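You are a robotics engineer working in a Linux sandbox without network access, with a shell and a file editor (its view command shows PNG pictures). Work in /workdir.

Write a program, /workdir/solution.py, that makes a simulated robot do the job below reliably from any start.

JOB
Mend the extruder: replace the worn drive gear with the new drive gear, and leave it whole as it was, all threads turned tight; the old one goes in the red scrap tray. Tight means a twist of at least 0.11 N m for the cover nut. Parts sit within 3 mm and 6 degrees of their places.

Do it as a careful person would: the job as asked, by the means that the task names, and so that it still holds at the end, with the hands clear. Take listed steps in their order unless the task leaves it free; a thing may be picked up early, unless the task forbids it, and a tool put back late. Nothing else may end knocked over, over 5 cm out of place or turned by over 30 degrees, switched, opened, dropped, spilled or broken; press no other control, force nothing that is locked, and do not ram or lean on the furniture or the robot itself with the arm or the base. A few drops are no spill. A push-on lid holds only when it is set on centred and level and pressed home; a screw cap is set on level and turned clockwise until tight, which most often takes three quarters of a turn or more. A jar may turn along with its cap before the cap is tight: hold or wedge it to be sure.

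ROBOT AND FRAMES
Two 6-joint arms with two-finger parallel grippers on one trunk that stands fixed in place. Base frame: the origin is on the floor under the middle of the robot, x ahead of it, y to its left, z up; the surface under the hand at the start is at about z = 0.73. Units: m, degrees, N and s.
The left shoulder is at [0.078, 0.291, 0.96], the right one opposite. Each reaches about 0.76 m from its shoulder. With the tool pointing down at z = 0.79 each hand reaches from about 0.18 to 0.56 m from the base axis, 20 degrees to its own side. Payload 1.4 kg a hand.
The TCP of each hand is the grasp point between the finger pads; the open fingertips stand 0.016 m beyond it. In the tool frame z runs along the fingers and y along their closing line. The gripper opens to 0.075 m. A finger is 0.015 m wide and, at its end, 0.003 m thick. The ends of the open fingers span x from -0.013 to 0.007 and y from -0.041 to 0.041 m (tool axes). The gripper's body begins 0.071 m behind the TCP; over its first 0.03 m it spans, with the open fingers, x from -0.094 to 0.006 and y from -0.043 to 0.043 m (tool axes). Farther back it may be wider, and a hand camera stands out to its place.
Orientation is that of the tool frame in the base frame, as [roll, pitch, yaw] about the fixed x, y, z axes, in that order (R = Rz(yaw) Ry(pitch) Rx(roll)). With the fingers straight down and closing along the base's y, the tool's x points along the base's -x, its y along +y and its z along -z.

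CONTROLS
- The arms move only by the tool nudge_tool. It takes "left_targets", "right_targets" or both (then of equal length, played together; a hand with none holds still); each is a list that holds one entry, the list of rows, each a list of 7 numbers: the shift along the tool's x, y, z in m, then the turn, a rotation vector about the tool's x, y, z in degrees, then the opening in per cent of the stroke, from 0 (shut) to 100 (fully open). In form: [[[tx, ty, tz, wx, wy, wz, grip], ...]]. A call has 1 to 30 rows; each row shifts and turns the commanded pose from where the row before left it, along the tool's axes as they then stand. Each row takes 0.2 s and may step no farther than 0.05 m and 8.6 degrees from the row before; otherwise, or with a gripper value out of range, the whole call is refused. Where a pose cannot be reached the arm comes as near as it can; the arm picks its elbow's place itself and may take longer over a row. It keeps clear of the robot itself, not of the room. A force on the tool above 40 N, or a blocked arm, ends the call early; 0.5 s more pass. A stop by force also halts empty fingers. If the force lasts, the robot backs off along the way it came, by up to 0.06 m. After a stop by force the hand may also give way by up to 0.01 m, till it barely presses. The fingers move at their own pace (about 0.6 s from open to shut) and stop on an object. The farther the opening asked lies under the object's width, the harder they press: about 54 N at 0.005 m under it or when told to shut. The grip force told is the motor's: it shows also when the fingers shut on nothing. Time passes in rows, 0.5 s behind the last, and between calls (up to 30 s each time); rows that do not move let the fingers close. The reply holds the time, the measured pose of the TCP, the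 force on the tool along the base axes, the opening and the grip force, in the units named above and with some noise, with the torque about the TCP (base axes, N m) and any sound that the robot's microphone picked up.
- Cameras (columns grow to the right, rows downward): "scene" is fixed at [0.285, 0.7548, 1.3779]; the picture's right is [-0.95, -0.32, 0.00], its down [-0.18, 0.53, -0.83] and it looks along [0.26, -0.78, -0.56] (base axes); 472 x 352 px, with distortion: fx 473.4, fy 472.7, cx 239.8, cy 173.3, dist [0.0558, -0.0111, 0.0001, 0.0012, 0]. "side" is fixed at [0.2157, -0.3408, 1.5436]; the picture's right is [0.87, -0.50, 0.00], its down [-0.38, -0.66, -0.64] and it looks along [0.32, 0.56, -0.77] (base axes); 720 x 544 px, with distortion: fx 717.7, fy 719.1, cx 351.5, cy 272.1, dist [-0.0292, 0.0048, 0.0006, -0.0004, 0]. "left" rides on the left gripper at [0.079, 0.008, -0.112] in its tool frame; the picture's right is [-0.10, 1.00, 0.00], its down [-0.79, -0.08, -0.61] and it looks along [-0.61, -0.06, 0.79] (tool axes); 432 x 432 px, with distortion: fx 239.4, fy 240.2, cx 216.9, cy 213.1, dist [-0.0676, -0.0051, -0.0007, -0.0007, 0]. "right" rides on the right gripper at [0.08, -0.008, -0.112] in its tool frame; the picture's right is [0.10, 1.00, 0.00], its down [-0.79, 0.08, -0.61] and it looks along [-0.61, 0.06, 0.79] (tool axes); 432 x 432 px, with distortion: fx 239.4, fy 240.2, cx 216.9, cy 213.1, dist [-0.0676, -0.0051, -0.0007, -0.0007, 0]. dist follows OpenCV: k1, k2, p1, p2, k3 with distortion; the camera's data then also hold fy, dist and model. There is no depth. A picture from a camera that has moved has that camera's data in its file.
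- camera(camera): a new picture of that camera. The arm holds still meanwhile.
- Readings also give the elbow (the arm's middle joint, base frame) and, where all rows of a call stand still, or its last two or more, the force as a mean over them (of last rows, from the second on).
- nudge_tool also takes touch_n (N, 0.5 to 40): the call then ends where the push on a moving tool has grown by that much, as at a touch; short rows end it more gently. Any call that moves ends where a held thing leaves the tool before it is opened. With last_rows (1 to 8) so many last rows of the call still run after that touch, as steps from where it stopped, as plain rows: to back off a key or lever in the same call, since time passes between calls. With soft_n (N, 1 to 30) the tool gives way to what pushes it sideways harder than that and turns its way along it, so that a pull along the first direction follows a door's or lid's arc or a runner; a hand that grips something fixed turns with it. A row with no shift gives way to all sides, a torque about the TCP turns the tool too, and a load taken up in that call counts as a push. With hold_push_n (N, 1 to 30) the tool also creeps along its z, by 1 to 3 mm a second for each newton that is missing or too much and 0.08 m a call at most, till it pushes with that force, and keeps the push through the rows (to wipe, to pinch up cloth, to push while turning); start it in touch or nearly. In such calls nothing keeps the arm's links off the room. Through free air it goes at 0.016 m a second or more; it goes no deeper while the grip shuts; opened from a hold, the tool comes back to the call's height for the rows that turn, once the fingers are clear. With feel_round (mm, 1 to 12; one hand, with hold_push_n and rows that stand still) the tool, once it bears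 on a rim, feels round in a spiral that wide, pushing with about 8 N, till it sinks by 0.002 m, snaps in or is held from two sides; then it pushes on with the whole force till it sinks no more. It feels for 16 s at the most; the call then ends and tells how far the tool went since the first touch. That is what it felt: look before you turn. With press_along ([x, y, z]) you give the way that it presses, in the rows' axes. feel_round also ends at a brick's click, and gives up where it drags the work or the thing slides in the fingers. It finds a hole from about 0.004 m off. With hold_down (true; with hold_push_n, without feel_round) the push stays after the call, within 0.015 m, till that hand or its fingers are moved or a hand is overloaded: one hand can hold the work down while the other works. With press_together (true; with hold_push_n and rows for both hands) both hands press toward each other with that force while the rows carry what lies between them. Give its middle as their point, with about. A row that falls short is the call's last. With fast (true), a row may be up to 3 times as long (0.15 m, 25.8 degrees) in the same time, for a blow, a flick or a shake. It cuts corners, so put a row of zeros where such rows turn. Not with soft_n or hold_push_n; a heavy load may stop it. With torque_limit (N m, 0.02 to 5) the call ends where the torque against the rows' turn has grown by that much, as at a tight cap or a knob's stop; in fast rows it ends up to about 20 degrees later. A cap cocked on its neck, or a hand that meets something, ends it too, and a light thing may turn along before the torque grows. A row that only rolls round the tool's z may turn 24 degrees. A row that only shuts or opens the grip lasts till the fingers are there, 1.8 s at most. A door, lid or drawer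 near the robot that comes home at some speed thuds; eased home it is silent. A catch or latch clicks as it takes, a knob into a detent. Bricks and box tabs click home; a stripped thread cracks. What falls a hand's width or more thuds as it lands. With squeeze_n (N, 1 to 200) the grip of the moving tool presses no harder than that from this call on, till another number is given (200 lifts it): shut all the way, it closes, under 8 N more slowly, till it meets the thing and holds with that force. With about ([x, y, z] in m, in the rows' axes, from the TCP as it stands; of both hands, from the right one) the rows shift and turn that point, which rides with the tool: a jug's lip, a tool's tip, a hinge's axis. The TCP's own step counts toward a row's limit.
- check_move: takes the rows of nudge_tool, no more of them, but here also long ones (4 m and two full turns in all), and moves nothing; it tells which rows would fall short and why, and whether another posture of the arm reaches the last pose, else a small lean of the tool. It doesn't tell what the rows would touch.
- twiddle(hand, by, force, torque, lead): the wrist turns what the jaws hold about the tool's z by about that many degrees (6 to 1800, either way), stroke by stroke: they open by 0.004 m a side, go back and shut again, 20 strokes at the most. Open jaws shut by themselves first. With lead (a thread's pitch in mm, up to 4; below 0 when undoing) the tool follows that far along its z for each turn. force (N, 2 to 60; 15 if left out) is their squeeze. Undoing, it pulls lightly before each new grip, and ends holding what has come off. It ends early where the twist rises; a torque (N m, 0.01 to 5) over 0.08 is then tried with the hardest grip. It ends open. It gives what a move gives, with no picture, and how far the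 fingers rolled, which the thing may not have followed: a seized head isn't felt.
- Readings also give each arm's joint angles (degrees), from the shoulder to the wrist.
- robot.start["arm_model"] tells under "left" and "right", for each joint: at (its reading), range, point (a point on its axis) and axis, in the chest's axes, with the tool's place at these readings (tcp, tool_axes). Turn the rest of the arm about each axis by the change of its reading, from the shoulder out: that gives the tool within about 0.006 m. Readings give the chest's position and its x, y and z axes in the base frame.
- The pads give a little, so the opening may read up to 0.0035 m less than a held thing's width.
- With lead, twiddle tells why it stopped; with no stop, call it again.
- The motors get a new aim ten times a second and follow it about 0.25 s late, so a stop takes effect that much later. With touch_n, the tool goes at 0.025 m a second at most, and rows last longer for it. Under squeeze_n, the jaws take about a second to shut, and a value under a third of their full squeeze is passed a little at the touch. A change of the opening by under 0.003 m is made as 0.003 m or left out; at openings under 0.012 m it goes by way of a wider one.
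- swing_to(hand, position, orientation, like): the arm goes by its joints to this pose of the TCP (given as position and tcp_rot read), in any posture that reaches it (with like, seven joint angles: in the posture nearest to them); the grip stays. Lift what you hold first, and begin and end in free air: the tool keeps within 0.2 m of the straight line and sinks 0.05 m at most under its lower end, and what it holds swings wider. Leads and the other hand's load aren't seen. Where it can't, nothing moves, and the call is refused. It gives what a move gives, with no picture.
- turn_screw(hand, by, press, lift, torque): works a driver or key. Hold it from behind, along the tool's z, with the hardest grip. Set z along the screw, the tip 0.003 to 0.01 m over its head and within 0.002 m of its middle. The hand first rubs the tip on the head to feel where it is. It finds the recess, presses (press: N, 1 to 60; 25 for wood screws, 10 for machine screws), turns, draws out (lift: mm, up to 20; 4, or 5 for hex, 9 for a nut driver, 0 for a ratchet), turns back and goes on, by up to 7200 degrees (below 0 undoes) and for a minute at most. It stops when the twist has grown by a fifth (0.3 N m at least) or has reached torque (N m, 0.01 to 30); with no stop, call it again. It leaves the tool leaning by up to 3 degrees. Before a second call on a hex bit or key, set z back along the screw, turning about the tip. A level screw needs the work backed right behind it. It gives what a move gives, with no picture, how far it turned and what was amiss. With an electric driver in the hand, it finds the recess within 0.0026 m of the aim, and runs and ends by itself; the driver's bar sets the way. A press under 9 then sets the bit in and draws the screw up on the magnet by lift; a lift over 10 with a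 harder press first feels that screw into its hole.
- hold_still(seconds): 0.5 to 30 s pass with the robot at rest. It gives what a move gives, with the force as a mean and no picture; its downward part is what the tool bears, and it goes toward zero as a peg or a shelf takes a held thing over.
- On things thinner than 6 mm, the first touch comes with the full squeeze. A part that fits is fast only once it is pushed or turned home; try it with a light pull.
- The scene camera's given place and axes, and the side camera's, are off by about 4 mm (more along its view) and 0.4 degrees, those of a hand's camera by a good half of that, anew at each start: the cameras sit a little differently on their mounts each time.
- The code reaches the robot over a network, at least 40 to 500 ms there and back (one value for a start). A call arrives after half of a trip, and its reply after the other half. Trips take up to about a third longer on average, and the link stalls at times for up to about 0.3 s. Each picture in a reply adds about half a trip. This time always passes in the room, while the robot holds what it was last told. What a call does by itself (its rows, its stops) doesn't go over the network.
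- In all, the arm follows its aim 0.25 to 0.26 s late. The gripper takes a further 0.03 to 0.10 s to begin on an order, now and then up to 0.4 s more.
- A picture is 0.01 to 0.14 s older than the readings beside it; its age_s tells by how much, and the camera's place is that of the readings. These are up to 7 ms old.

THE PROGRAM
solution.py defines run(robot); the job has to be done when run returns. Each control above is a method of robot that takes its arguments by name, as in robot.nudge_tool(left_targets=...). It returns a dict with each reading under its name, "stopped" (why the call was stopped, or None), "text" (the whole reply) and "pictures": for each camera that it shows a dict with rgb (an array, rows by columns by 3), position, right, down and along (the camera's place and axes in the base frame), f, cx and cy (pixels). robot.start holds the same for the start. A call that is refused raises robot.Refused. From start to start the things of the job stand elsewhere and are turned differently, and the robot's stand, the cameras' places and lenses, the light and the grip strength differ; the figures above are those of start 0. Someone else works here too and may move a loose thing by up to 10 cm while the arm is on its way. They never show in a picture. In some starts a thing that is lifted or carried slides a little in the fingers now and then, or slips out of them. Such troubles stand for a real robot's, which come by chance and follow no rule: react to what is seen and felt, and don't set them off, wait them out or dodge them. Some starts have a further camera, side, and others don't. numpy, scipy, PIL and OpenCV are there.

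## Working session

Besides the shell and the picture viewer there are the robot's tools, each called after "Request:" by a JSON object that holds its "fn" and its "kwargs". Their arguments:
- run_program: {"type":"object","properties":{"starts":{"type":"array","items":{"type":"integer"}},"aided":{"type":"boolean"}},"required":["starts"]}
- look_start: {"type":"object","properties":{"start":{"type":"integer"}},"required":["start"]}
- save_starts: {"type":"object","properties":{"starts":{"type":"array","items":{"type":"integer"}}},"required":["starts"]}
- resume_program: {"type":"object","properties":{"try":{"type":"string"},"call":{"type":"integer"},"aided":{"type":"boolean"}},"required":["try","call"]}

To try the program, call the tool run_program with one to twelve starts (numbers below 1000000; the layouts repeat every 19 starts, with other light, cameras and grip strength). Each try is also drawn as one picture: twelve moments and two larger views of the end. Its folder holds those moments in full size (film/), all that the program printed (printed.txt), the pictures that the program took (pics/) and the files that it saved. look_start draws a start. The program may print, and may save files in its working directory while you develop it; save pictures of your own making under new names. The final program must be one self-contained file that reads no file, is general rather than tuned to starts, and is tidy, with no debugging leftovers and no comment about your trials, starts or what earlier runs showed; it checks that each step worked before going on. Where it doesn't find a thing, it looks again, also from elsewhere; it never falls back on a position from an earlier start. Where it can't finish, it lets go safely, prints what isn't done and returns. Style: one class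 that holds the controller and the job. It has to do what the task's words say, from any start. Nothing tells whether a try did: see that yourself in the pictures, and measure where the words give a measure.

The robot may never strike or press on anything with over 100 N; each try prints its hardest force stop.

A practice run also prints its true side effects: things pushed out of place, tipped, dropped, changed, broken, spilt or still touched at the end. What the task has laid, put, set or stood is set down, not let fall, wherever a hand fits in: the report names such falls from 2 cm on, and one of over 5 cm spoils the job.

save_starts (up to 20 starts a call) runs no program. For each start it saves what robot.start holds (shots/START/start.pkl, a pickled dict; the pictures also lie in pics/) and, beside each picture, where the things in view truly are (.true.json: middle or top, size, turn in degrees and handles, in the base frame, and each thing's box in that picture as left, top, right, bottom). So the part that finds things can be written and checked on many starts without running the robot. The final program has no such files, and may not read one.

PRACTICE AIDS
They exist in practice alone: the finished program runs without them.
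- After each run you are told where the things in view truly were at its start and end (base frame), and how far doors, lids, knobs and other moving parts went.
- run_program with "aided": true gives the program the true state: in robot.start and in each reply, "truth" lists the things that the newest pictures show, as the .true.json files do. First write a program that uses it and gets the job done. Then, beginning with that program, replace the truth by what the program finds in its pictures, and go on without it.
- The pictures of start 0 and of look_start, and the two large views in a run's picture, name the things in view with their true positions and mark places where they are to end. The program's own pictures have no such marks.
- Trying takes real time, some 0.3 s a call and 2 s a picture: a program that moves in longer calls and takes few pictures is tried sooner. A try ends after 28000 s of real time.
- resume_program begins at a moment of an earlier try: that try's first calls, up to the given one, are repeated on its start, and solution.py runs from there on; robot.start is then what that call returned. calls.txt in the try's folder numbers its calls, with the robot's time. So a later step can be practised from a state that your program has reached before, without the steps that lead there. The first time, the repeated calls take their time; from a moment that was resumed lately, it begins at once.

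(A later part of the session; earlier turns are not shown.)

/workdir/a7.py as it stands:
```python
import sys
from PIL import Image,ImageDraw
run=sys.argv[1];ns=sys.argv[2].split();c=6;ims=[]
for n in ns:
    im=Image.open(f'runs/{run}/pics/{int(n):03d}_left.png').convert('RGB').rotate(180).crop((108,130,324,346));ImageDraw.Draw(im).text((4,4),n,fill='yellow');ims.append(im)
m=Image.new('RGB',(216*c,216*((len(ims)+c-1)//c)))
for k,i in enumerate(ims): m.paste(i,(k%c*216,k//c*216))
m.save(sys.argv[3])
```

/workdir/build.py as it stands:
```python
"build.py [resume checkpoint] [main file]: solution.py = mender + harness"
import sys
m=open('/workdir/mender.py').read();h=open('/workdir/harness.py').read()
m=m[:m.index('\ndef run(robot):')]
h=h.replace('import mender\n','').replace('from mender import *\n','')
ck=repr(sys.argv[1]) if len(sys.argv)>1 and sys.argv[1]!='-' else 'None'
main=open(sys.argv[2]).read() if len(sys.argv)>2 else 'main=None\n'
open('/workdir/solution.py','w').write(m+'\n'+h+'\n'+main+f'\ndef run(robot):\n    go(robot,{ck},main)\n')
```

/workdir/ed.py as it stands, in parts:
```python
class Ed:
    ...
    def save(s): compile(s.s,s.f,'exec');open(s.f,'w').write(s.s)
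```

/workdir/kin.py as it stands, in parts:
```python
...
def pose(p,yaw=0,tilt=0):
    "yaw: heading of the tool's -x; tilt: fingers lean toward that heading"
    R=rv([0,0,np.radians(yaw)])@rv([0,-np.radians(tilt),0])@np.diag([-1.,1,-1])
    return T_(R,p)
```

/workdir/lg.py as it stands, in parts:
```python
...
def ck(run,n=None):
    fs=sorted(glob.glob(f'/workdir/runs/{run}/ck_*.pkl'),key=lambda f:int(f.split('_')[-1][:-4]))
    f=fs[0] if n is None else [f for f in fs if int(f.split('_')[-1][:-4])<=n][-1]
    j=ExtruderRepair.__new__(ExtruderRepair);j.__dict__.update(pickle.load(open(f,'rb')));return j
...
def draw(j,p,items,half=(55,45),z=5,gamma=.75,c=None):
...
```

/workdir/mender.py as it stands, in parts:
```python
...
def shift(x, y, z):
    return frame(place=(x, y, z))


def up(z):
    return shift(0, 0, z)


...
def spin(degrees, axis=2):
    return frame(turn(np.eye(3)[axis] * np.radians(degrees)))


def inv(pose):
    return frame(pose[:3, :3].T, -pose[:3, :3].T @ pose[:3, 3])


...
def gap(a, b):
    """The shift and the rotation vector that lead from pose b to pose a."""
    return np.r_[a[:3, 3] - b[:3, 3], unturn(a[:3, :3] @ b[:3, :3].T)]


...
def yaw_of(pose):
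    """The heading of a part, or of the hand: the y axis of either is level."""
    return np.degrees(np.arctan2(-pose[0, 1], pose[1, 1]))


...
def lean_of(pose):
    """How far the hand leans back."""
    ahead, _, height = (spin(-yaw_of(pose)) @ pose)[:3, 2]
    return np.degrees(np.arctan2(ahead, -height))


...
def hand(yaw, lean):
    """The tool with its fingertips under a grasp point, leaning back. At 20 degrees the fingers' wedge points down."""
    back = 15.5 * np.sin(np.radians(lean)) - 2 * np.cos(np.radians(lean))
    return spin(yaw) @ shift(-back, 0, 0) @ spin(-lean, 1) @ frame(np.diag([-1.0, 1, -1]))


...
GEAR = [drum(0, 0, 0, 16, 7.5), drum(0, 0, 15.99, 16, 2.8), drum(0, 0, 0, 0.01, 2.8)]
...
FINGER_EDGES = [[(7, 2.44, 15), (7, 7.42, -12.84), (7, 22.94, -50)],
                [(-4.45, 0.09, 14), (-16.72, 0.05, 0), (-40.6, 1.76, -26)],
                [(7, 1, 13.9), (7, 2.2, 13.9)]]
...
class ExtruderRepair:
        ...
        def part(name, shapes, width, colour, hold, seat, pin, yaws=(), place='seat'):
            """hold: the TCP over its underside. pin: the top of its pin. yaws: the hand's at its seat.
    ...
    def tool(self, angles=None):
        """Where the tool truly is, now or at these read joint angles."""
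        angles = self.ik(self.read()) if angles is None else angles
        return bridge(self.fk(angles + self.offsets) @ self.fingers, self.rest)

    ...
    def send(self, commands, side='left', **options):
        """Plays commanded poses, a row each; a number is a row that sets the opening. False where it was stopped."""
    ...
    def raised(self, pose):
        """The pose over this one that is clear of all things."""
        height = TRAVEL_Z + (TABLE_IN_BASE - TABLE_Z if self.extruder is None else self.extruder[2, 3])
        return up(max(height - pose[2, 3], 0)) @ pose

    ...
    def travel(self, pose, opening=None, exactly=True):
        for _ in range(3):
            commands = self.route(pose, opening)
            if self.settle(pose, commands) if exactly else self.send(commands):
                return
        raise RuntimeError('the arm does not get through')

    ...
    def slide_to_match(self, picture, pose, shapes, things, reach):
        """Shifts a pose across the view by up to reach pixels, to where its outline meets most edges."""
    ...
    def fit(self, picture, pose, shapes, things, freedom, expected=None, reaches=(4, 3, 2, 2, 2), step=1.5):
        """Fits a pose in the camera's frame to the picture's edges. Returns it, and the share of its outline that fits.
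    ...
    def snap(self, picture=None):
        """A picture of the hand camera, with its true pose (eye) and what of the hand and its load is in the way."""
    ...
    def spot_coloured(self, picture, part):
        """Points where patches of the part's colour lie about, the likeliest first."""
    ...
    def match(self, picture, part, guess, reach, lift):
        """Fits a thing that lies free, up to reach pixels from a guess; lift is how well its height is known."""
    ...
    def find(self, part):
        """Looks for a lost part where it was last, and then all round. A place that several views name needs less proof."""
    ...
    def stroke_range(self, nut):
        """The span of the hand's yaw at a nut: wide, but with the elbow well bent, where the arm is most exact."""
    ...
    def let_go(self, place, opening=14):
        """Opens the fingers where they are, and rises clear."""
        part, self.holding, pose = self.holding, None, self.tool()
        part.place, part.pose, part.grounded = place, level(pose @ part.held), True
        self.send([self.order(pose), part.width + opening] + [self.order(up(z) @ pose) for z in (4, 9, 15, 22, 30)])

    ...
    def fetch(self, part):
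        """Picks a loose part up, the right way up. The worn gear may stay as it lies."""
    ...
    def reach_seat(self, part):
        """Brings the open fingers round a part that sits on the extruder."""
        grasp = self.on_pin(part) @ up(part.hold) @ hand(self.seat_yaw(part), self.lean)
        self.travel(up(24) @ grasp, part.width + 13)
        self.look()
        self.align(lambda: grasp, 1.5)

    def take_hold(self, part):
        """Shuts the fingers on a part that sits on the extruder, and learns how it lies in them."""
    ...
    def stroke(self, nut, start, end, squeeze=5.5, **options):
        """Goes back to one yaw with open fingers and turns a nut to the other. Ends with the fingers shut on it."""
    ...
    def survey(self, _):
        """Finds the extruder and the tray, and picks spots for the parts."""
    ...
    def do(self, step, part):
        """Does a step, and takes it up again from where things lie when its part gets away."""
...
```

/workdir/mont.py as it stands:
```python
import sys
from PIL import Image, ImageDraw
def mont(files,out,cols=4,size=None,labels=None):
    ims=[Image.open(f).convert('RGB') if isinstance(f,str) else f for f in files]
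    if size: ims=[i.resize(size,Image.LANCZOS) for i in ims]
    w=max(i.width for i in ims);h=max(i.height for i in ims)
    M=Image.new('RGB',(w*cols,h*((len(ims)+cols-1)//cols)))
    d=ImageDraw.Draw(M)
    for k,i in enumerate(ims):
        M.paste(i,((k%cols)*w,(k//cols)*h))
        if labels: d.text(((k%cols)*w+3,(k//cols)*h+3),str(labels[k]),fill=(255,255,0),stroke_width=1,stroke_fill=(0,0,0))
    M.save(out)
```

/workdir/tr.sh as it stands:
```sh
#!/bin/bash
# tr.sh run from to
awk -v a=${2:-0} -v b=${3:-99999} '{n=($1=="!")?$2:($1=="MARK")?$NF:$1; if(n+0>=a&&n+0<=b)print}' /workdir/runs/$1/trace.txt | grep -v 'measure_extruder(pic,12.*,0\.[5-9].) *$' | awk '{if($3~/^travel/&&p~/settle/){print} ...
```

View /workdir/pics/v1.png

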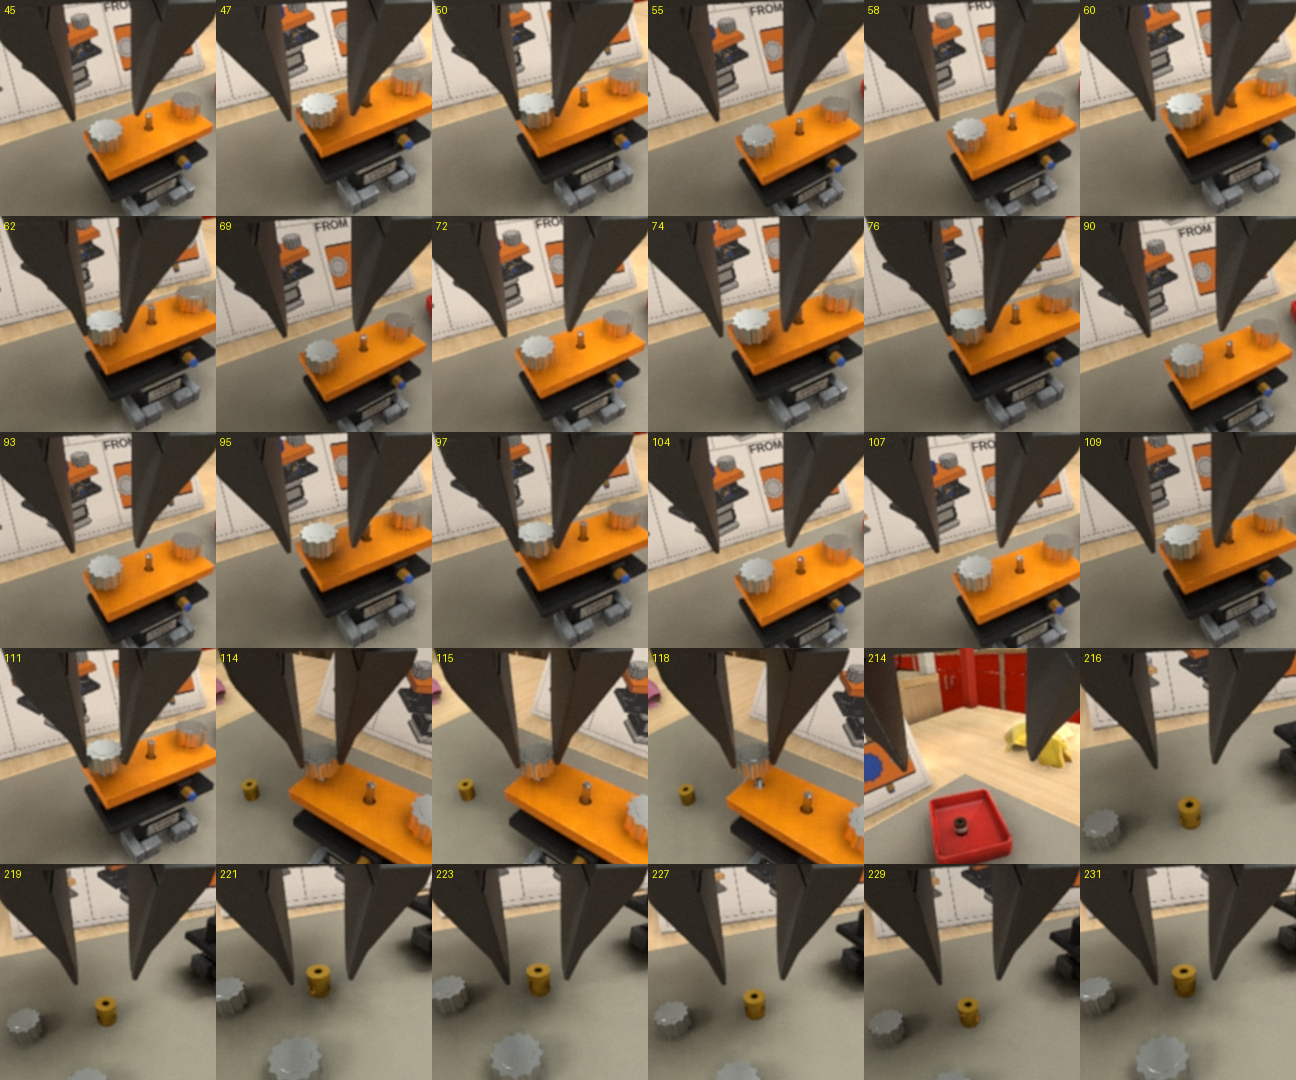

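View /workdir/pics/v2.png

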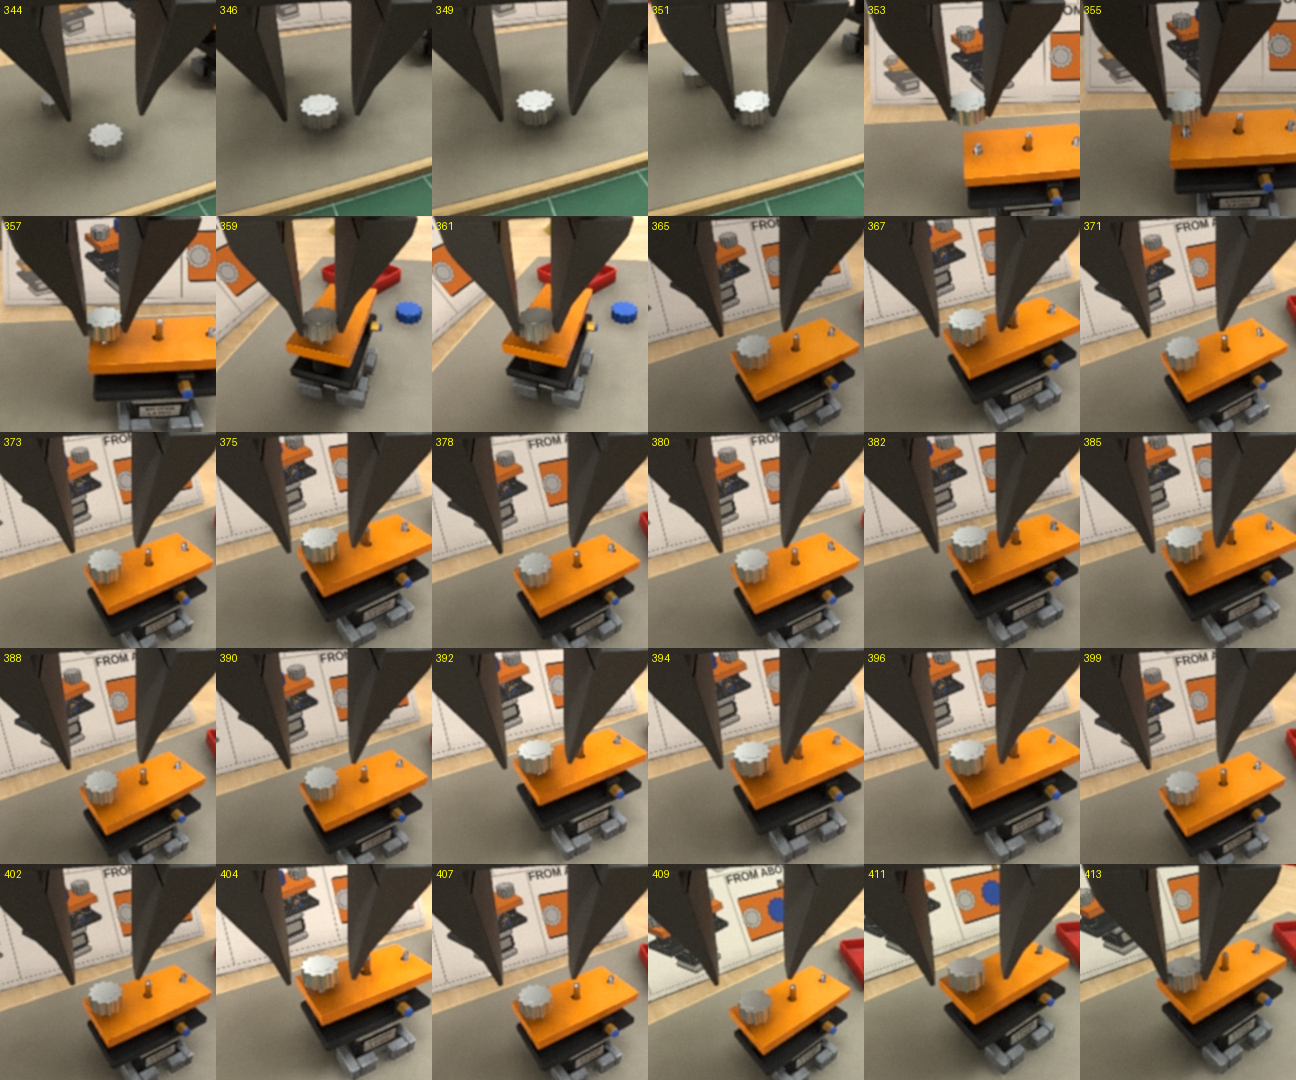

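View /workdir/pics/v3.png

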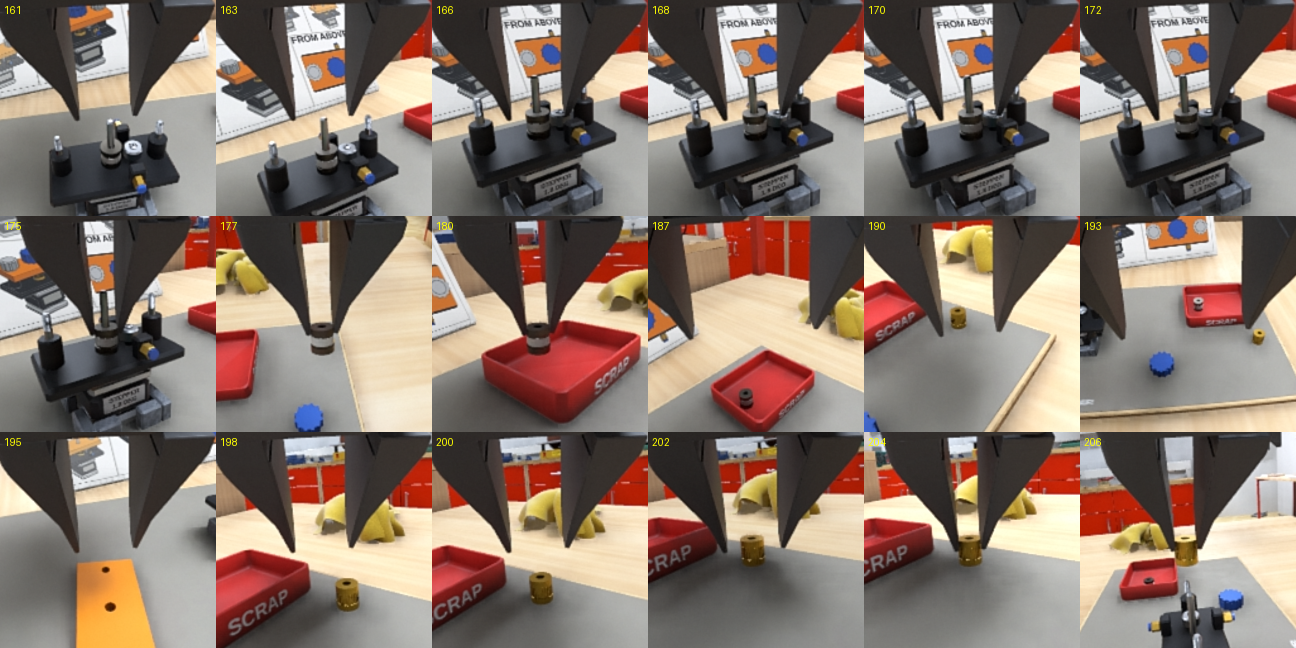

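```bash
cd /workdir; cat > m6.py <<'EOF'
def main(j):
    X=type(j);real=X.grips
    def grips(self,part):
        r=real(self,part)
        if not r or part.place!='hand': print('The grip',self.robot.n,part.name,r,self.last['left_width'],self.last['left_gripper_force'],'asked',self.opening)
        return r
    X.grips=grips
    j.survey(None)
    for k in range(2):
        try:
            j.find(j.gear);j.fetch(j.gear)
            for w in (10,8,4,0): j.holding=None;j.send([w]);print('The width',w,j.last['left_width'],j.last['left_gripper_force'])
            j.holding=j.gear;j.let_go('loose');break
        except LookupError as e: print('Trying',e)
    j.travel(j.raised(j.tool()),33,False)
    for w in (20,8,0,33): j.send([w]);print('The empty width',w,j.last['left_width'],j.last['left_gripper_force'])
    j.do('take_off',j.wheel)
    nut=j.nuts[0];j.reach_seat(nut);j.take_hold(nut);low,high=j.stroke_range(nut)
    for k in range(5):
        try: j.stroke(nut,low,high,5.5 if nut.rise else 12)
        except LookupError as e: print('Trying',e)
EOF
python3 build.py - m6.py
```

```text
(no output)
```

Request:
{"fn": "run_program", "kwargs": {"starts": [109], "aided": true}}

```text
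start 109: the program ran to its end; ended at 135 s after 59 calls; force stops 0; side effects: ex nut0 is still touched; picture: runs/056_start109/film.png
truly, at the start (base frame, m): new drive gear middle [0.52, 0.204, 0.747], turned 34.0 degrees; extruder cover middle [0.525, 0.08, 0.804], turned -90.0 degrees; cover nut middle [0.525, 0.115, 0.815], turned -90.0 degrees; cover nut middle [0.525, 0.045, 0.815], turned -90.0 degrees; feed wheel middle [0.525, 0.08, 0.819], turned -90.0 degrees; red scrap tray top [0.551, -0.104, 0.743], turned -32.0 degrees; extruder body middle [0.525, 0.08, 0.78], turned -90.0 degrees; printer repair board middle [0.535, 0.08, 0.741], turned -90.0 degrees; scrap tray middle [0.551, -0.104, 0.75], turned -32.0 degrees
truly, at the end (base frame, m): new drive gear middle [0.52, 0.204, 0.747], turned 33.0 degrees; extruder cover middle [0.526, 0.079, 0.805], turned -89.0 degrees; cover nut middle [0.526, 0.114, 0.818], turned 16.0 degrees; cover nut middle [0.527, 0.044, 0.816], turned -89.0 degrees; feed wheel middle [0.472, -0.039, 0.745], turned -68.0 degrees; red scrap tray top [0.551, -0.104, 0.743], turned -32.0 degrees; extruder body middle [0.526, 0.08, 0.781], turned -89.0 degrees; printer repair board middle [0.535, 0.08, 0.741], turned -90.0 degrees; scrap tray middle [0.551, -0.104, 0.75], turned -32.0 degrees; extruder leaflet middle [0.785, 0.059, 0.863], turned -94.0 degrees; yellow bench cloth middle [0.606, -0.383, 0.749], its own corners [[0.542, -0.316, 0.739], [0.591, -0.387, 0.73], [0.579, -0.429, 0.742], [0.66, -0.312, 0.731]], 25% lying open; pink screen cloth middle [0.605, 0.513, 0.751], its own corners [[0.566, 0.601, 0.732], [0.589, 0.51, 0.731], [0.641, 0.447, 0.731], [0.622, 0.545, 0.78]], 20%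 lying open
The grip 22 new gear True 0.0135 55.7 asked 8.0
The width 10 0.0136 34.7
The width 8 0.0135 56.3
The width 4 0.0135 56.1
The width 0 0.0135 55.7
The empty width 20 0.0205 0.1
The empty width 8 0.009 0.0
The empty width 0 0.0 43.2
The empty width 33 0.033 0.0
The grip 38 feed wheel True 0.0287 55.2 asked 23.0
The grip 53 cover nut 1 True 0.0212 55.3 asked 16.0
The grip 55 cover nut 1 True 0.0208 53.9 asked 11.0
The grip 56 cover nut 1 True 0.0215 38.0 asked 17.5
The grip 57 cover nut 1 True 0.021 32.3 asked 17.5
The grip 58 cover nut 1 True 0.0216 32.9 asked 17.5
The grip 59 cover nut 1 True 0.0211 36.6 asked 17.5
cpu 8.021373962 clock 134.8
```

```bash
cd /workdir; cp mender_v055.py solution.py
```

```text
(no output)
```

```bash
cd /workdir; python3 - <<'EOF'
L=[l.split() for l in open('runs/055_start109/calls.txt')]
t=[0]+[float(l[1]) for l in L]
f=lambda a,b:print(' '.join(f"{L[k-1][0]}:{L[k-1][3][0].upper()}{t[k]-t[k-1]:.1f}" for k in range(a,min(b,len(L)+1))))
f(30,100);print();f(178,262);print();f(300,381)
L=[l.split() for l in open('runs/056_start109/calls.txt')];t=[0]+[float(l[1]) for l in L];print();f(14,60)
EOF
cat runs/055_start109/calls.txt | sed -n 36,42p
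python3 a7.py 055_start109 "216 219 221 223 227 229 231 235 238 240 244 246 248 250 254 257 259 261 265 267 269 271 275 278 280 284 286 288 292 294 297 299 301 303 305 307" pics/v1.png
```

```text
30:N3.0 31:N2.2 32:N2.2 33:N6.4 34:C0.1 35:N3.4 36:C0.1 37:N1.8 38:C0.1 39:N4.8 40:N5.0 41:N4.5 42:C0.1 43:N8.6 44:C0.1 45:N3.5 46:C0.1 47:N1.7 48:C0.1 49:N4.6 50:N5.3 51:N4.6 52:N4.5 53:C0.1 54:N8.4 55:C0.1 56:N3.5 57:C0.1 58:N1.6 59:C0.1 60:N4.6 61:N5.0 62:N5.1 63:N5.3 64:N5.3 65:N5.1 66:N5.1 67:N4.6 68:N3.0 69:C0.1 70:N8.0 71:C0.1 72:N3.4 73:C0.2 74:N1.6 75:C0.1 76:N4.5 77:N5.0 78:N4.1 79:N3.5 80:N3.5 81:C0.1 82:N8.4 83:C0.1 84:N3.5 85:C0.1 86:N1.9 87:C0.1 88:N4.0 89:N0.8 90:C0.1 91:C0.4 92:N3.4 93:C0.1 94:N6.7 95:C0.1 96:N3.7 97:N2.5 98:N2.2 99:N6.4

178:C0.1 179:N5.1 180:C0.2 181:N6.8 182:C0.1 183:N3.6 184:C0.1 185:N3.3 186:C0.1 187:N1.2 188:N1.0 189:N2.4 190:C0.1 191:N5.2 192:C0.1 193:N3.6 194:C0.1 195:N1.2 196:N1.0 197:N2.4 198:C0.1 199:N5.1 200:C0.1 201:N3.6 202:C0.1 203:N1.2 204:N1.0 205:N2.6 206:C0.1 207:N5.2 208:C0.1 209:N3.6 210:C0.1 211:N3.2 212:C0.1 213:N1.2 214:N1.0 215:N2.5 216:C0.1 217:N5.1 218:C0.1 219:N3.6 220:C0.1 221:N3.2 222:C0.1 223:N1.2 224:N1.0 225:N2.4 226:C0.2 227:N5.1 228:C0.1 229:N3.6 230:C0.1 231:N3.2 232:C0.1 233:N1.4 234:N1.0 235:N2.5 236:C0.0 237:N5.1 238:C0.1 239:N3.6 240:C0.1 241:N1.6 242:N1.1 243:N2.4 244:C0.1 245:N5.2 246:C0.1 247:N3.6 248:C0.1 249:N1.4 250:N1.0 251:N2.4 252:C0.1 253:N5.1 254:C0.1 255:N3.6 256:C0.2 257:N3.2 258:C0.1 259:N3.2 260:C0.1 261:N3.2

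300:N6.9 301:C0.1 302:N3.7 303:C0.1 304:N3.3 305:C0.1 306:N1.8 307:C0.1 308:N6.0 309:C0.1 310:N3.6 311:C0.1 312:N3.6 313:C0.1 314:N3.2 315:C0.1 316:N3.2 317:C0.1 318:N2.5 319:N2.3 320:N4.9 321:C0.1 322:N3.5 323:C0.1 324:N4.7 325:N4.2 326:C0.1 327:N8.8 328:C0.1 329:N3.5 330:C0.1 331:N4.7 332:N4.2 333:C0.1 334:N8.8 335:C0.1 336:N3.5 337:C0.1 338:N3.3 339:C0.1 340:N4.3 341:N4.2 342:C0.1 343:N8.1 344:C0.1 345:N3.5 346:C0.0 347:N3.6 348:C0.1 349:N3.3 350:C0.1 351:N4.3 352:N4.2 353:C0.1 354:N8.3 355:C0.1 356:N3.5 357:C0.1 358:N4.3 359:N4.1 360:C0.1 361:N8.1 362:C0.1 363:N3.7 364:C0.1 365:N1.6 366:C0.1 367:N5.0 368:C0.1 369:N3.5 370:C0.1 371:N3.5 372:C0.2 373:N2.7 374:C0.1 375:N3.7 376:C0.1 377:C0.4 378:N4.0 379:N3.2 380:N2.5

14:N3.3 15:C0.1 16:N4.7 17:C0.1 18:N5.0 19:C0.1 20:N3.6 21:C0.1 22:N1.7 23:C0.1 24:N1.5 25:N1.3 26:N0.8 27:N0.8 28:N2.2 29:N2.7 30:N1.0 31:N0.8 32:N1.0 33:N1.0 34:N5.1 35:C0.1 36:N3.6 37:C0.1 38:N1.8 39:C0.1 40:C0.4 41:N3.9 42:C0.1 43:N2.5 44:N5.9 45:C0.1 46:N3.0 47:N2.4 48:N2.2 49:N6.4 50:C0.1 51:N3.6 52:C0.1 53:N1.7 54:C0.1 55:N4.8 56:N5.3 57:N5.1 58:N5.0 59:N5.2
36 84.9 s camera
37 86.7 s nudge_tool
38 86.8 s camera
39 91.6 s nudge_tool
40 96.6 s nudge_tool
41 101.1 s nudge_tool
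42 101.2 s camera
```

View /workdir/pics/v1.png

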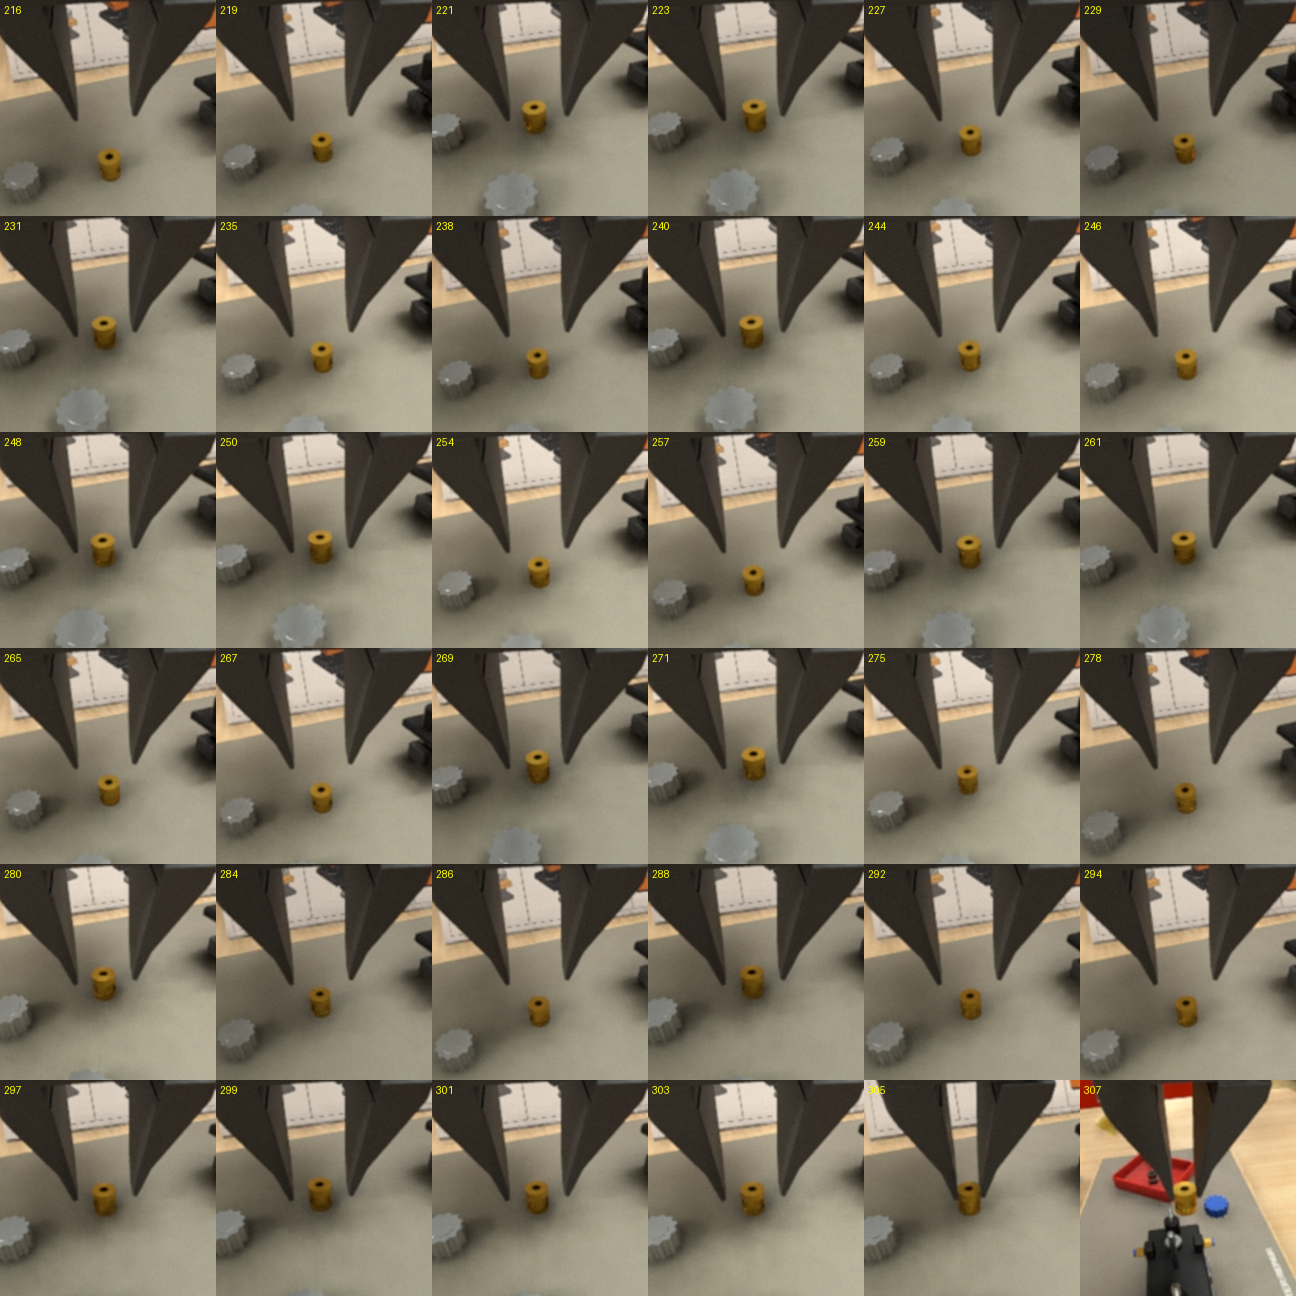

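```bash
cd /workdir; grep -h "^mount" runs/056_start109/trace.txt runs/051_start*/trace.txt runs/047_start*/trace.txt | cut -c1-70 | head -25; W=260 ./tr.sh 056_start109 15 59 | grep "choose_spot\|measure_loose\|close_on\|stroke\|follow_load\|sight" | cut -c1-250 | sed 's/F\[[^]]*\]//' | head -40
cat > a8.py <<'EOF'
from lg import *
import json,sys
ims=[]
for run in ('056_start109','051_start97'):
    j=ck(run);p=json.load(open(f'runs/{run}/pics/000_left.json'));p['rgb']=np.array(Image.open(f'runs/{run}/pics/000_left.png').convert('RGB'));p['hand']=[]
    width=75
    lines=[(np.array(c)+[0,width/2,0])*[1,k,1] for k in(-1,1) for c in FINGER_EDGES];shapes=[('edge',a,b) for c in lines for a,b in zip(c,c[1:])]
    for z in(-8,-4,0,4,8):
        s=j.slide_to_match(p,up(z)@inv(j.given_mount),shapes,[],12);r=j.fit(p,s,shapes,[],(10,10,10,.12,.12,.12),None,(5,3,2,2),2)
        print(run,z,gap(inv(r[0]),j.given_mount)[:3],r[1])
    ims.append(draw(j,p,[(inv(j.mount),shapes,'lime')],half=(160,100),z=2,c=(216,230)))
m=Image.new('RGB',(1280,400));m.paste(ims[0],(0,0));m.paste(ims[1],(640,0));m.save('pics/v.png')
EOF
export OMP_NUM_THREADS=1; python3 a8.py
```

```text
mount [ 0.6 -1.3 -0.4  0.   0.  -0. ]
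mount [ 2.6  0.8 -3.2 -0.2  0.   0.1]
mount [-2.2  0.7  1.4 -0.1 -0.1  0. ]
mount [ 2.6  1.7 -8.1 -0.  -0.1 -0. ]
mount [-0.9  0.3 -2.8  0.  -0.  -0. ]
mount [-0.5  1.1 -0.7 -0.2 -0.   0.1]
mount [ 2.6 -2.8 -2.  -0.  -0.1  0. ]
mount [-0.3  2.6 -1.2 -0.1  0.   0. ]
mount [ 4.3  3.5 -2.9  0.  -0.  -0. ]
mount [ 0.2  0.8 -0.7  0.1  0.  -0.1]
mount [ 1.2  0.9 -3.5 -0.1 -0.1  0. ]
mount [ 1.   0.8 -3.9  0.  -0.  -0. ]
mount [ 0.6  4.7 -4.1  0.  -0.  -0. ]
mount [ 1.4  0.4 -2.1 -0.  -0.1  0. ]
mount [ 1.5  2.5 -1.9 -0.1 -0.2  0. ]
mount [ 2.9 -0.  -3.   0.  -0.  -0. ]
mount [ 0.3 -0.6 -1.2  0.1 -0.1 -0.1]
mount [ 1.6  2.4 -4.9  0.  -0.1 -0. ]
mount [ 0.1 -0.9 -2.6  0.1 -0.1 -0.1]
mount [ 3.3 -0.7 -3.3  0.1 -0.1 -0.1]
mount [ 2.7 -0.5 -6.1  0.  -0.1 -0. ]
mount [ 2.   0.6 -3.1  0.  -0.  -0. ]
mount [-0.9 -0.8 -2.  -0.1  0.   0.1]
mount [ 0.8 -0.  -3.5 -0.2 -0.   0.1]
mount [ 0.7  1.8 -0.8  0.1  0.  -0.1]
 15 38 choose_spot(pic,cover) -> -25.65 [339.6 165.8 736.2] E[529.6 75.8 806.2] lean24 off[-0. -0.9 0. -0.7 -0.7 1.6][2.2 0.9 4.9]
 15 38 choose_spot(pic,cover nut 1) -> -10.15 [474.6 225.8 745.2] E[529.6 75.8 806.2] lean24 off[-0. -0.9 0. -0.7 -0.7 1.6][2.2 0.9 4.9]
 15 38 choose_spot(pic,cover nut 2) -> -5.01 [564.6 255.8 745.2] E[529.6 75.8 806.2] lean24 off[-0. -0.9 0. -0.7 -0.7 1.6][2.2 0.9 4.9]
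 15 38 choose_spot(pic,feed wheel) -> -39.70 [474.6 -44.2 745.2] E[529.6 75.8 806.2] lean24 off[-0. -0.9 0. -0.7 -0.7 1.6][2.2 0.9 4.9]
 17 42 measure_loose(pic,new gear,26,3,0.55) -> True [525.5 201.2 750.3]<-5.1 125.3 -63.9 y0 t0> q0.95 TRUE [520. 204. 747.] y34 t0 body [525. 80. 780.] t0
 19 47 measure_loose(pic,new gear,24,3,0.42) -> True [526.2 200.6 749.8]<-4.4 124.8 -64.4 y0 t0> q0.97 TRUE [520. 204. 747.] y34 t0 body [525. 80. 780.] t0
 21 51 measure_loose(pic,new gear,8,3,0.50) -> True [524.9 200.3 750.5]<-5.6 124.4 -63.7 y0 t0> q0.91 TRUE [520. 204. 747.] y34 t0 body [525. 80. 780.] t0
 22 53 close_on(new gear,<-5.6 124.4 -63.7 y0 t0>) -> <-9.0 125.3 -39.6 y-12 t24> w13.5 g56  Mz-0.01
 23 53 measure_loose(pic,new gear,6,3,0.50) -> True [524.6 200.6 751. ]<-5.9 124.8 -63.2 y0 t1> q0.98 TRUE [520. 204. 747.] y33 t1 body [525. 80. 780.] t0
 35 71 sight(0.20) -> (pic,True) <-3.9 3.4 55.5 y-55 t24> w43.0 g0  Mz0.00 rest[-1.2 -0.2 0.7 -0.1 -0.1 -0.2]
 37 75 sight(0.20) -> (pic,True) <-2.8 3.6 30.8 y-55 t24> w43.0 g0  Mz0.02 rest[-0.4 0.2 0.7 0. -0.1 -0. ]
 38 77 close_on(feed wheel,<0.0 0.0 12.0 y0 t0>) -> <-2.9 3.9 31.3 y-55 t24> w28.7 g55  Mz0.03
 39 77 sight(0.30) -> (pic,True) <-3.1 3.7 31.5 y-55 t24> w28.7 g55  Mz0.03 rest[-0.7 0. 0.9 -0.2 -0.2 -0.1]
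 39 77 follow_load(pic,feed wheel) -> held[ 3.7 0.2 19.4] raw[ 3.8 0.2 19.3] q0.62
 40 77 follow_load(pic,feed wheel) -> held[ 3.6 0.2 19.7] raw[ 3.8 0.2 19.4] q0.62
 40 77 sight(1) -> (pic,True) <-3.3 3.5 31.2 y-55 t25> w28.7 g55  Mz0.03 part<-0.3 -0.6 11.9 y-1 t1> held[ 3.6 0.2 19.7] q0.62 rest[-0.8 -0.2 0.7 -0.8 -0.7 -0.4] TRUE [525. 80. 819.] y-90 t0 body [525. 80. 781.] t0
 42 81 follow_load(pic,feed wheel) -> held[ 3.6 0.1 19.5] raw[ 3.8 0.1 19.3] q0.75
 42 81 sight(1) -> (pic,True) <-2.4 3.6 47.5 y-55 t24> w28.7 g55  Mz-0.01 part<0.3 -0.1 28.2 y-1 t0> held[ 3.6 0.1 19.5] q0.75 rest[-0.2 0.2 1. -0.2 0.1 0.2] TRUE [526. 80. 835.] y-90 t0 body [525. 80. 780.] t0
 45 90 follow_load(pic,feed wheel) -> held[ 3.6 0.1 19.8] raw[ 3.2 0.1 20.5] q0.70
 50 104 sight(0.20) -> (pic,True) <-3.6 36.6 51.3 y-22 t24> w35.7 g0  Mz0.00 rest[ 0.5 -0.6 0.7 -0.3 0.1 0. ]
 52 108 sight(0.20) -> (pic,True) <-3.4 37.0 28.2 y-22 t24> w35.7 g0  Mz-0.01 rest[ 1.1 -0.5 0.7 -0.4 -0.1 0.2]
 53 109 close_on(cover nut 1,<0.0 35.0 8.0 y0 t0>) -> <-3.5 36.8 28.2 y-22 t24> w21.2 g55  Mz0.02
 54 109 sight(0.30) -> (pic,True) <-2.8 36.3 27.4 y-22 t24> w21.2 g55  Mz0.02 rest[ 1.8 -1.1 -0.1 -0.7 0.1 -0.2]
 54 109 follow_load(pic,cover nut 1) -> held[ 7.3 0.3 17.1] raw[ 7.3 0.3 17.1] q0.89
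 55 114 stroke(cover nut 1,-105,60,12) -> True <-0.4 31.6 31.5 y61 t24> w20.8 g54  Mz-0.04
 56 120 stroke(cover nut 1,-105,60,5.50) -> True <-0.1 29.2 33.1 y61 t24> w21.5 g38  Mz-0.03
 57 125 stroke(cover nut 1,-105,60,5.50) -> True <-1.1 29.8 32.4 y60 t24> w21.0 g32  Mz-0.05
 58 130 stroke(cover nut 1,-105,60,5.50) -> True <-0.6 30.3 33.0 y61 t24> w21.6 g33  Mz-0.02
 59 135 stroke(cover nut 1,-105,60,5.50) -> True <-1.2 30.6 32.7 y60 t24> w21.1 g37  Mz-0.03
056_start109 -8 [ 0.63 -1.31 -0.41] 1.0
056_start109 -4 [ 0.63 -1.31 -0.41] 1.0
056_start109 0 [ 0.63 -1.31 -0.41] 1.0
056_start109 4 [ 0.64 -1.31 -0.41] 1.0
056_start109 8 [ 0.64 -1.31 -0.42] 1.0
051_start97 -8 [ 1.24  0.9  -3.53] 0.9920634920634921
051_start97 -4 [ 1.24  0.9  -3.53] 0.9920634920634921
051_start97 0 [ 1.24  0.9  -3.54] 0.9920634920634921
051_start97 4 [ 1.24  0.9  -3.54] 0.9920634920634921
051_start97 8 [ 1.25  0.9  -3.55] 0.9920634920634921
```

View /workdir/pics/v.png

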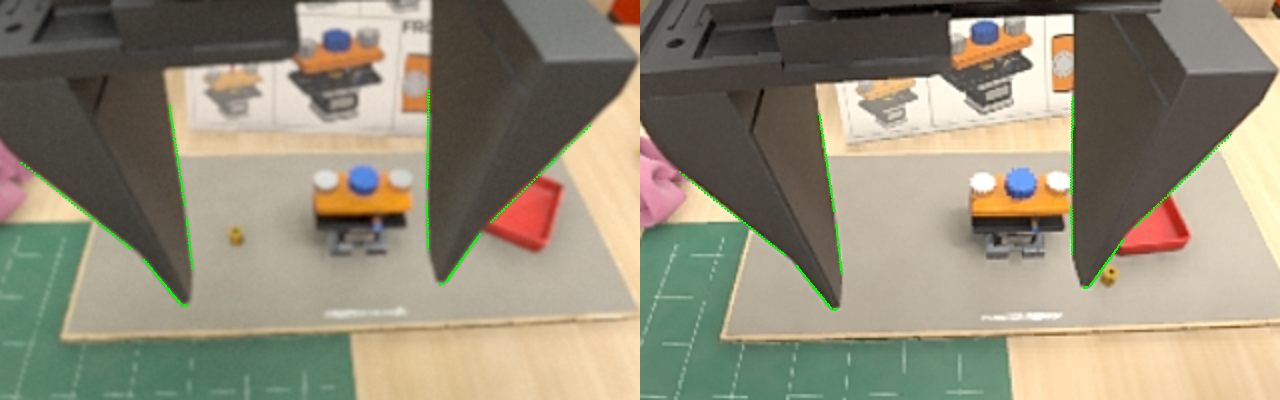

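```bash
cd /workdir; cat > a9.py <<'EOF'
from lg import *
import json,sys
from scipy.spatial import ConvexHull
j=ck('056_start109',40) if 0 else ck('056_start109')
import glob
print(glob.glob('runs/056_start109/ck_*'))
j=ck('056_start109',999);j.holding=None;j.rest=np.zeros(6);ims=[]
for p_ in j.parts: p_.place='lost'
def load(run,n):
    p=json.load(open(f'runs/{run}/pics/{n:03d}_left.json'));p['rgb']=np.array(Image.open(f'runs/{run}/pics/{n:03d}_left.png').convert('RGB'));j.last=dict(j.last,left_width=.033);return j.snap(p)
for n in (216,219,221,223,229,231,238,240,248,250,259,261,269,271,280,288,294,297,299,301,303,305):
    p=load('055_start109',n);tool=p['eye']@inv(j.mount)
    pts=j.spot_coloured(p,j.gear);pt=min(pts,key=lambda q:np.linalg.norm(q[:2]-tool[:2,3]))
    res=[j.match(p,j.gear,shift(*pt)@up(z),24,3) for z in(-6,0,6)];pose,q=max(res,key=lambda r:r[1])
    rel=(inv(pose@spin(yaw_of(tool)-yaw_of(pose)))@tool)[:3,3]
    print(n,'gear',pose[:3,3],'q%.2f'%q,'tool in gear frame',rel,'yaw %.0f lean %.0f'%(yaw_of(tool),lean_of(tool)),'all z',np.array([r[0][2,3] for r in res]))
    if n in(221,223,231,240,271,303): ims.append(draw(j,p,[(inv(p['eye'])@pose,GEAR,'lime')],half=(42,35),z=5,c=(216,190)))
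m=Image.new('RGB',(1260,700))
for k,i in enumerate(ims): m.paste(i,(k%3*420,k//3*350))
m.save('pics/v.png')
print(hand(0,24)[:3,3],j.gear.hold)
EOF
export OMP_NUM_THREADS=1; python3 a9.py
```

```text
['runs/056_start109/ck_33.pkl']
216 gear [523.51 200.86 744.13] q0.97 tool in gear frame [ 6.02 -0.71 57.55] yaw -13 lean 23 all z [741.18 743.34 744.13]
219 gear [526.28 200.76 741.97] q0.98 tool in gear frame [-11.89  -1.59  58.75] yaw -13 lean 23 all z [740.84 741.97 743.85]
221 gear [525.67 201.07 742.62] q0.94 tool in gear frame [-7.81 -1.85 28.5 ] yaw -13 lean 23 all z [742.62 743.78 744.9 ]
223 gear [522.39 201.11 744.54] q0.96 tool in gear frame [-6.61  0.71 27.1 ] yaw -13 lean 22 all z [741.98 743.26 744.54]
229 gear [527.53 201.62 741.15] q0.97 tool in gear frame [-10.8   -2.65  58.8 ] yaw -13 lean 23 all z [741.15 742.99 743.93]
231 gear [524.18 201.76 743.88] q0.93 tool in gear frame [-6.22 -0.81 27.39] yaw -13 lean 23 all z [742.12 743.16 743.88]
238 gear [525.62 202.3  743.51] q0.97 tool in gear frame [-7.78 -1.96 54.93] yaw -13 lean 23 all z [741.55 743.51 743.16]
240 gear [523.99 202.06 744.4 ] q0.94 tool in gear frame [-6.32 -1.06 26.61] yaw -13 lean 22 all z [742.24 743.28 744.4 ]
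248 gear [526.59 201.79 743.1 ] q0.97 tool in gear frame [-6.19 -1.56 28.2 ] yaw -13 lean 22 all z [741.99 743.1  744.33]
250 gear [525.67 201.81 743.94] q0.97 tool in gear frame [-7.03 -0.45 26.5 ] yaw -13 lean 22 all z [741.92 742.95 743.94]
259 gear [524.97 201.83 744.71] q0.94 tool in gear frame [-4.94 -0.37 28.95] yaw -13 lean 23 all z [742.   743.26 744.71]
261 gear [528.67 200.66 741.88] q0.98 tool in gear frame [-10.01  -0.6   29.26] yaw -13 lean 22 all z [741.88 742.98 744.1 ]
269 gear [527.53 199.97 743.18] q0.92 tool in gear frame [-6.7   0.13 29.36] yaw -13 lean 23 all z [741.9  743.18 744.12]
271 gear [528.09 199.56 742.47] q0.93 tool in gear frame [-7.68  0.39 27.56] yaw -13 lean 22 all z [741.55 742.47 743.5 ]
280 gear [538.79 199.75 744.71] q0.95 tool in gear frame [-3.45 -1.25 27.26] yaw -13 lean 23 all z [742.64 743.4  744.71]
288 gear [545.01 199.73 743.46] q0.97 tool in gear frame [-6.18 -0.86 28.17] yaw -13 lean 22 all z [742.08 743.46 744.49]
294 gear [546.34 199.9  743.  ] q0.95 tool in gear frame [-6.94 -1.33 54.2 ] yaw -12 lean 23 all z [741.73 743.   744.89]
297 gear [546.92 199.71 742.53] q0.99 tool in gear frame [-6.71 -0.88 29.49] yaw -13 lean 23 all z [742.53 743.44 744.56]
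299 gear [545.09 200.06 743.83] q0.96 tool in gear frame [-6.03 -0.74 25.17] yaw -13 lean 22 all z [742.97 743.83 745.05]
301 gear [547.42 199.39 742.22] q0.97 tool in gear frame [-8.86 -0.35 29.58] yaw -13 lean 22 all z [742.22 743.11 744.35]
303 gear [544.07 200.52 744.75] q0.98 tool in gear frame [-2.6  -0.68 26.11] yaw -13 lean 22 all z [742.64 743.74 744.75]
305 gear [543.09 200.78 745.79] q0.86 tool in gear frame [-1.54 -0.48 25.21] yaw -13 lean 22 all z [743.59 744.92 745.79]
[-4.48  0.    0.  ] 25.5
```

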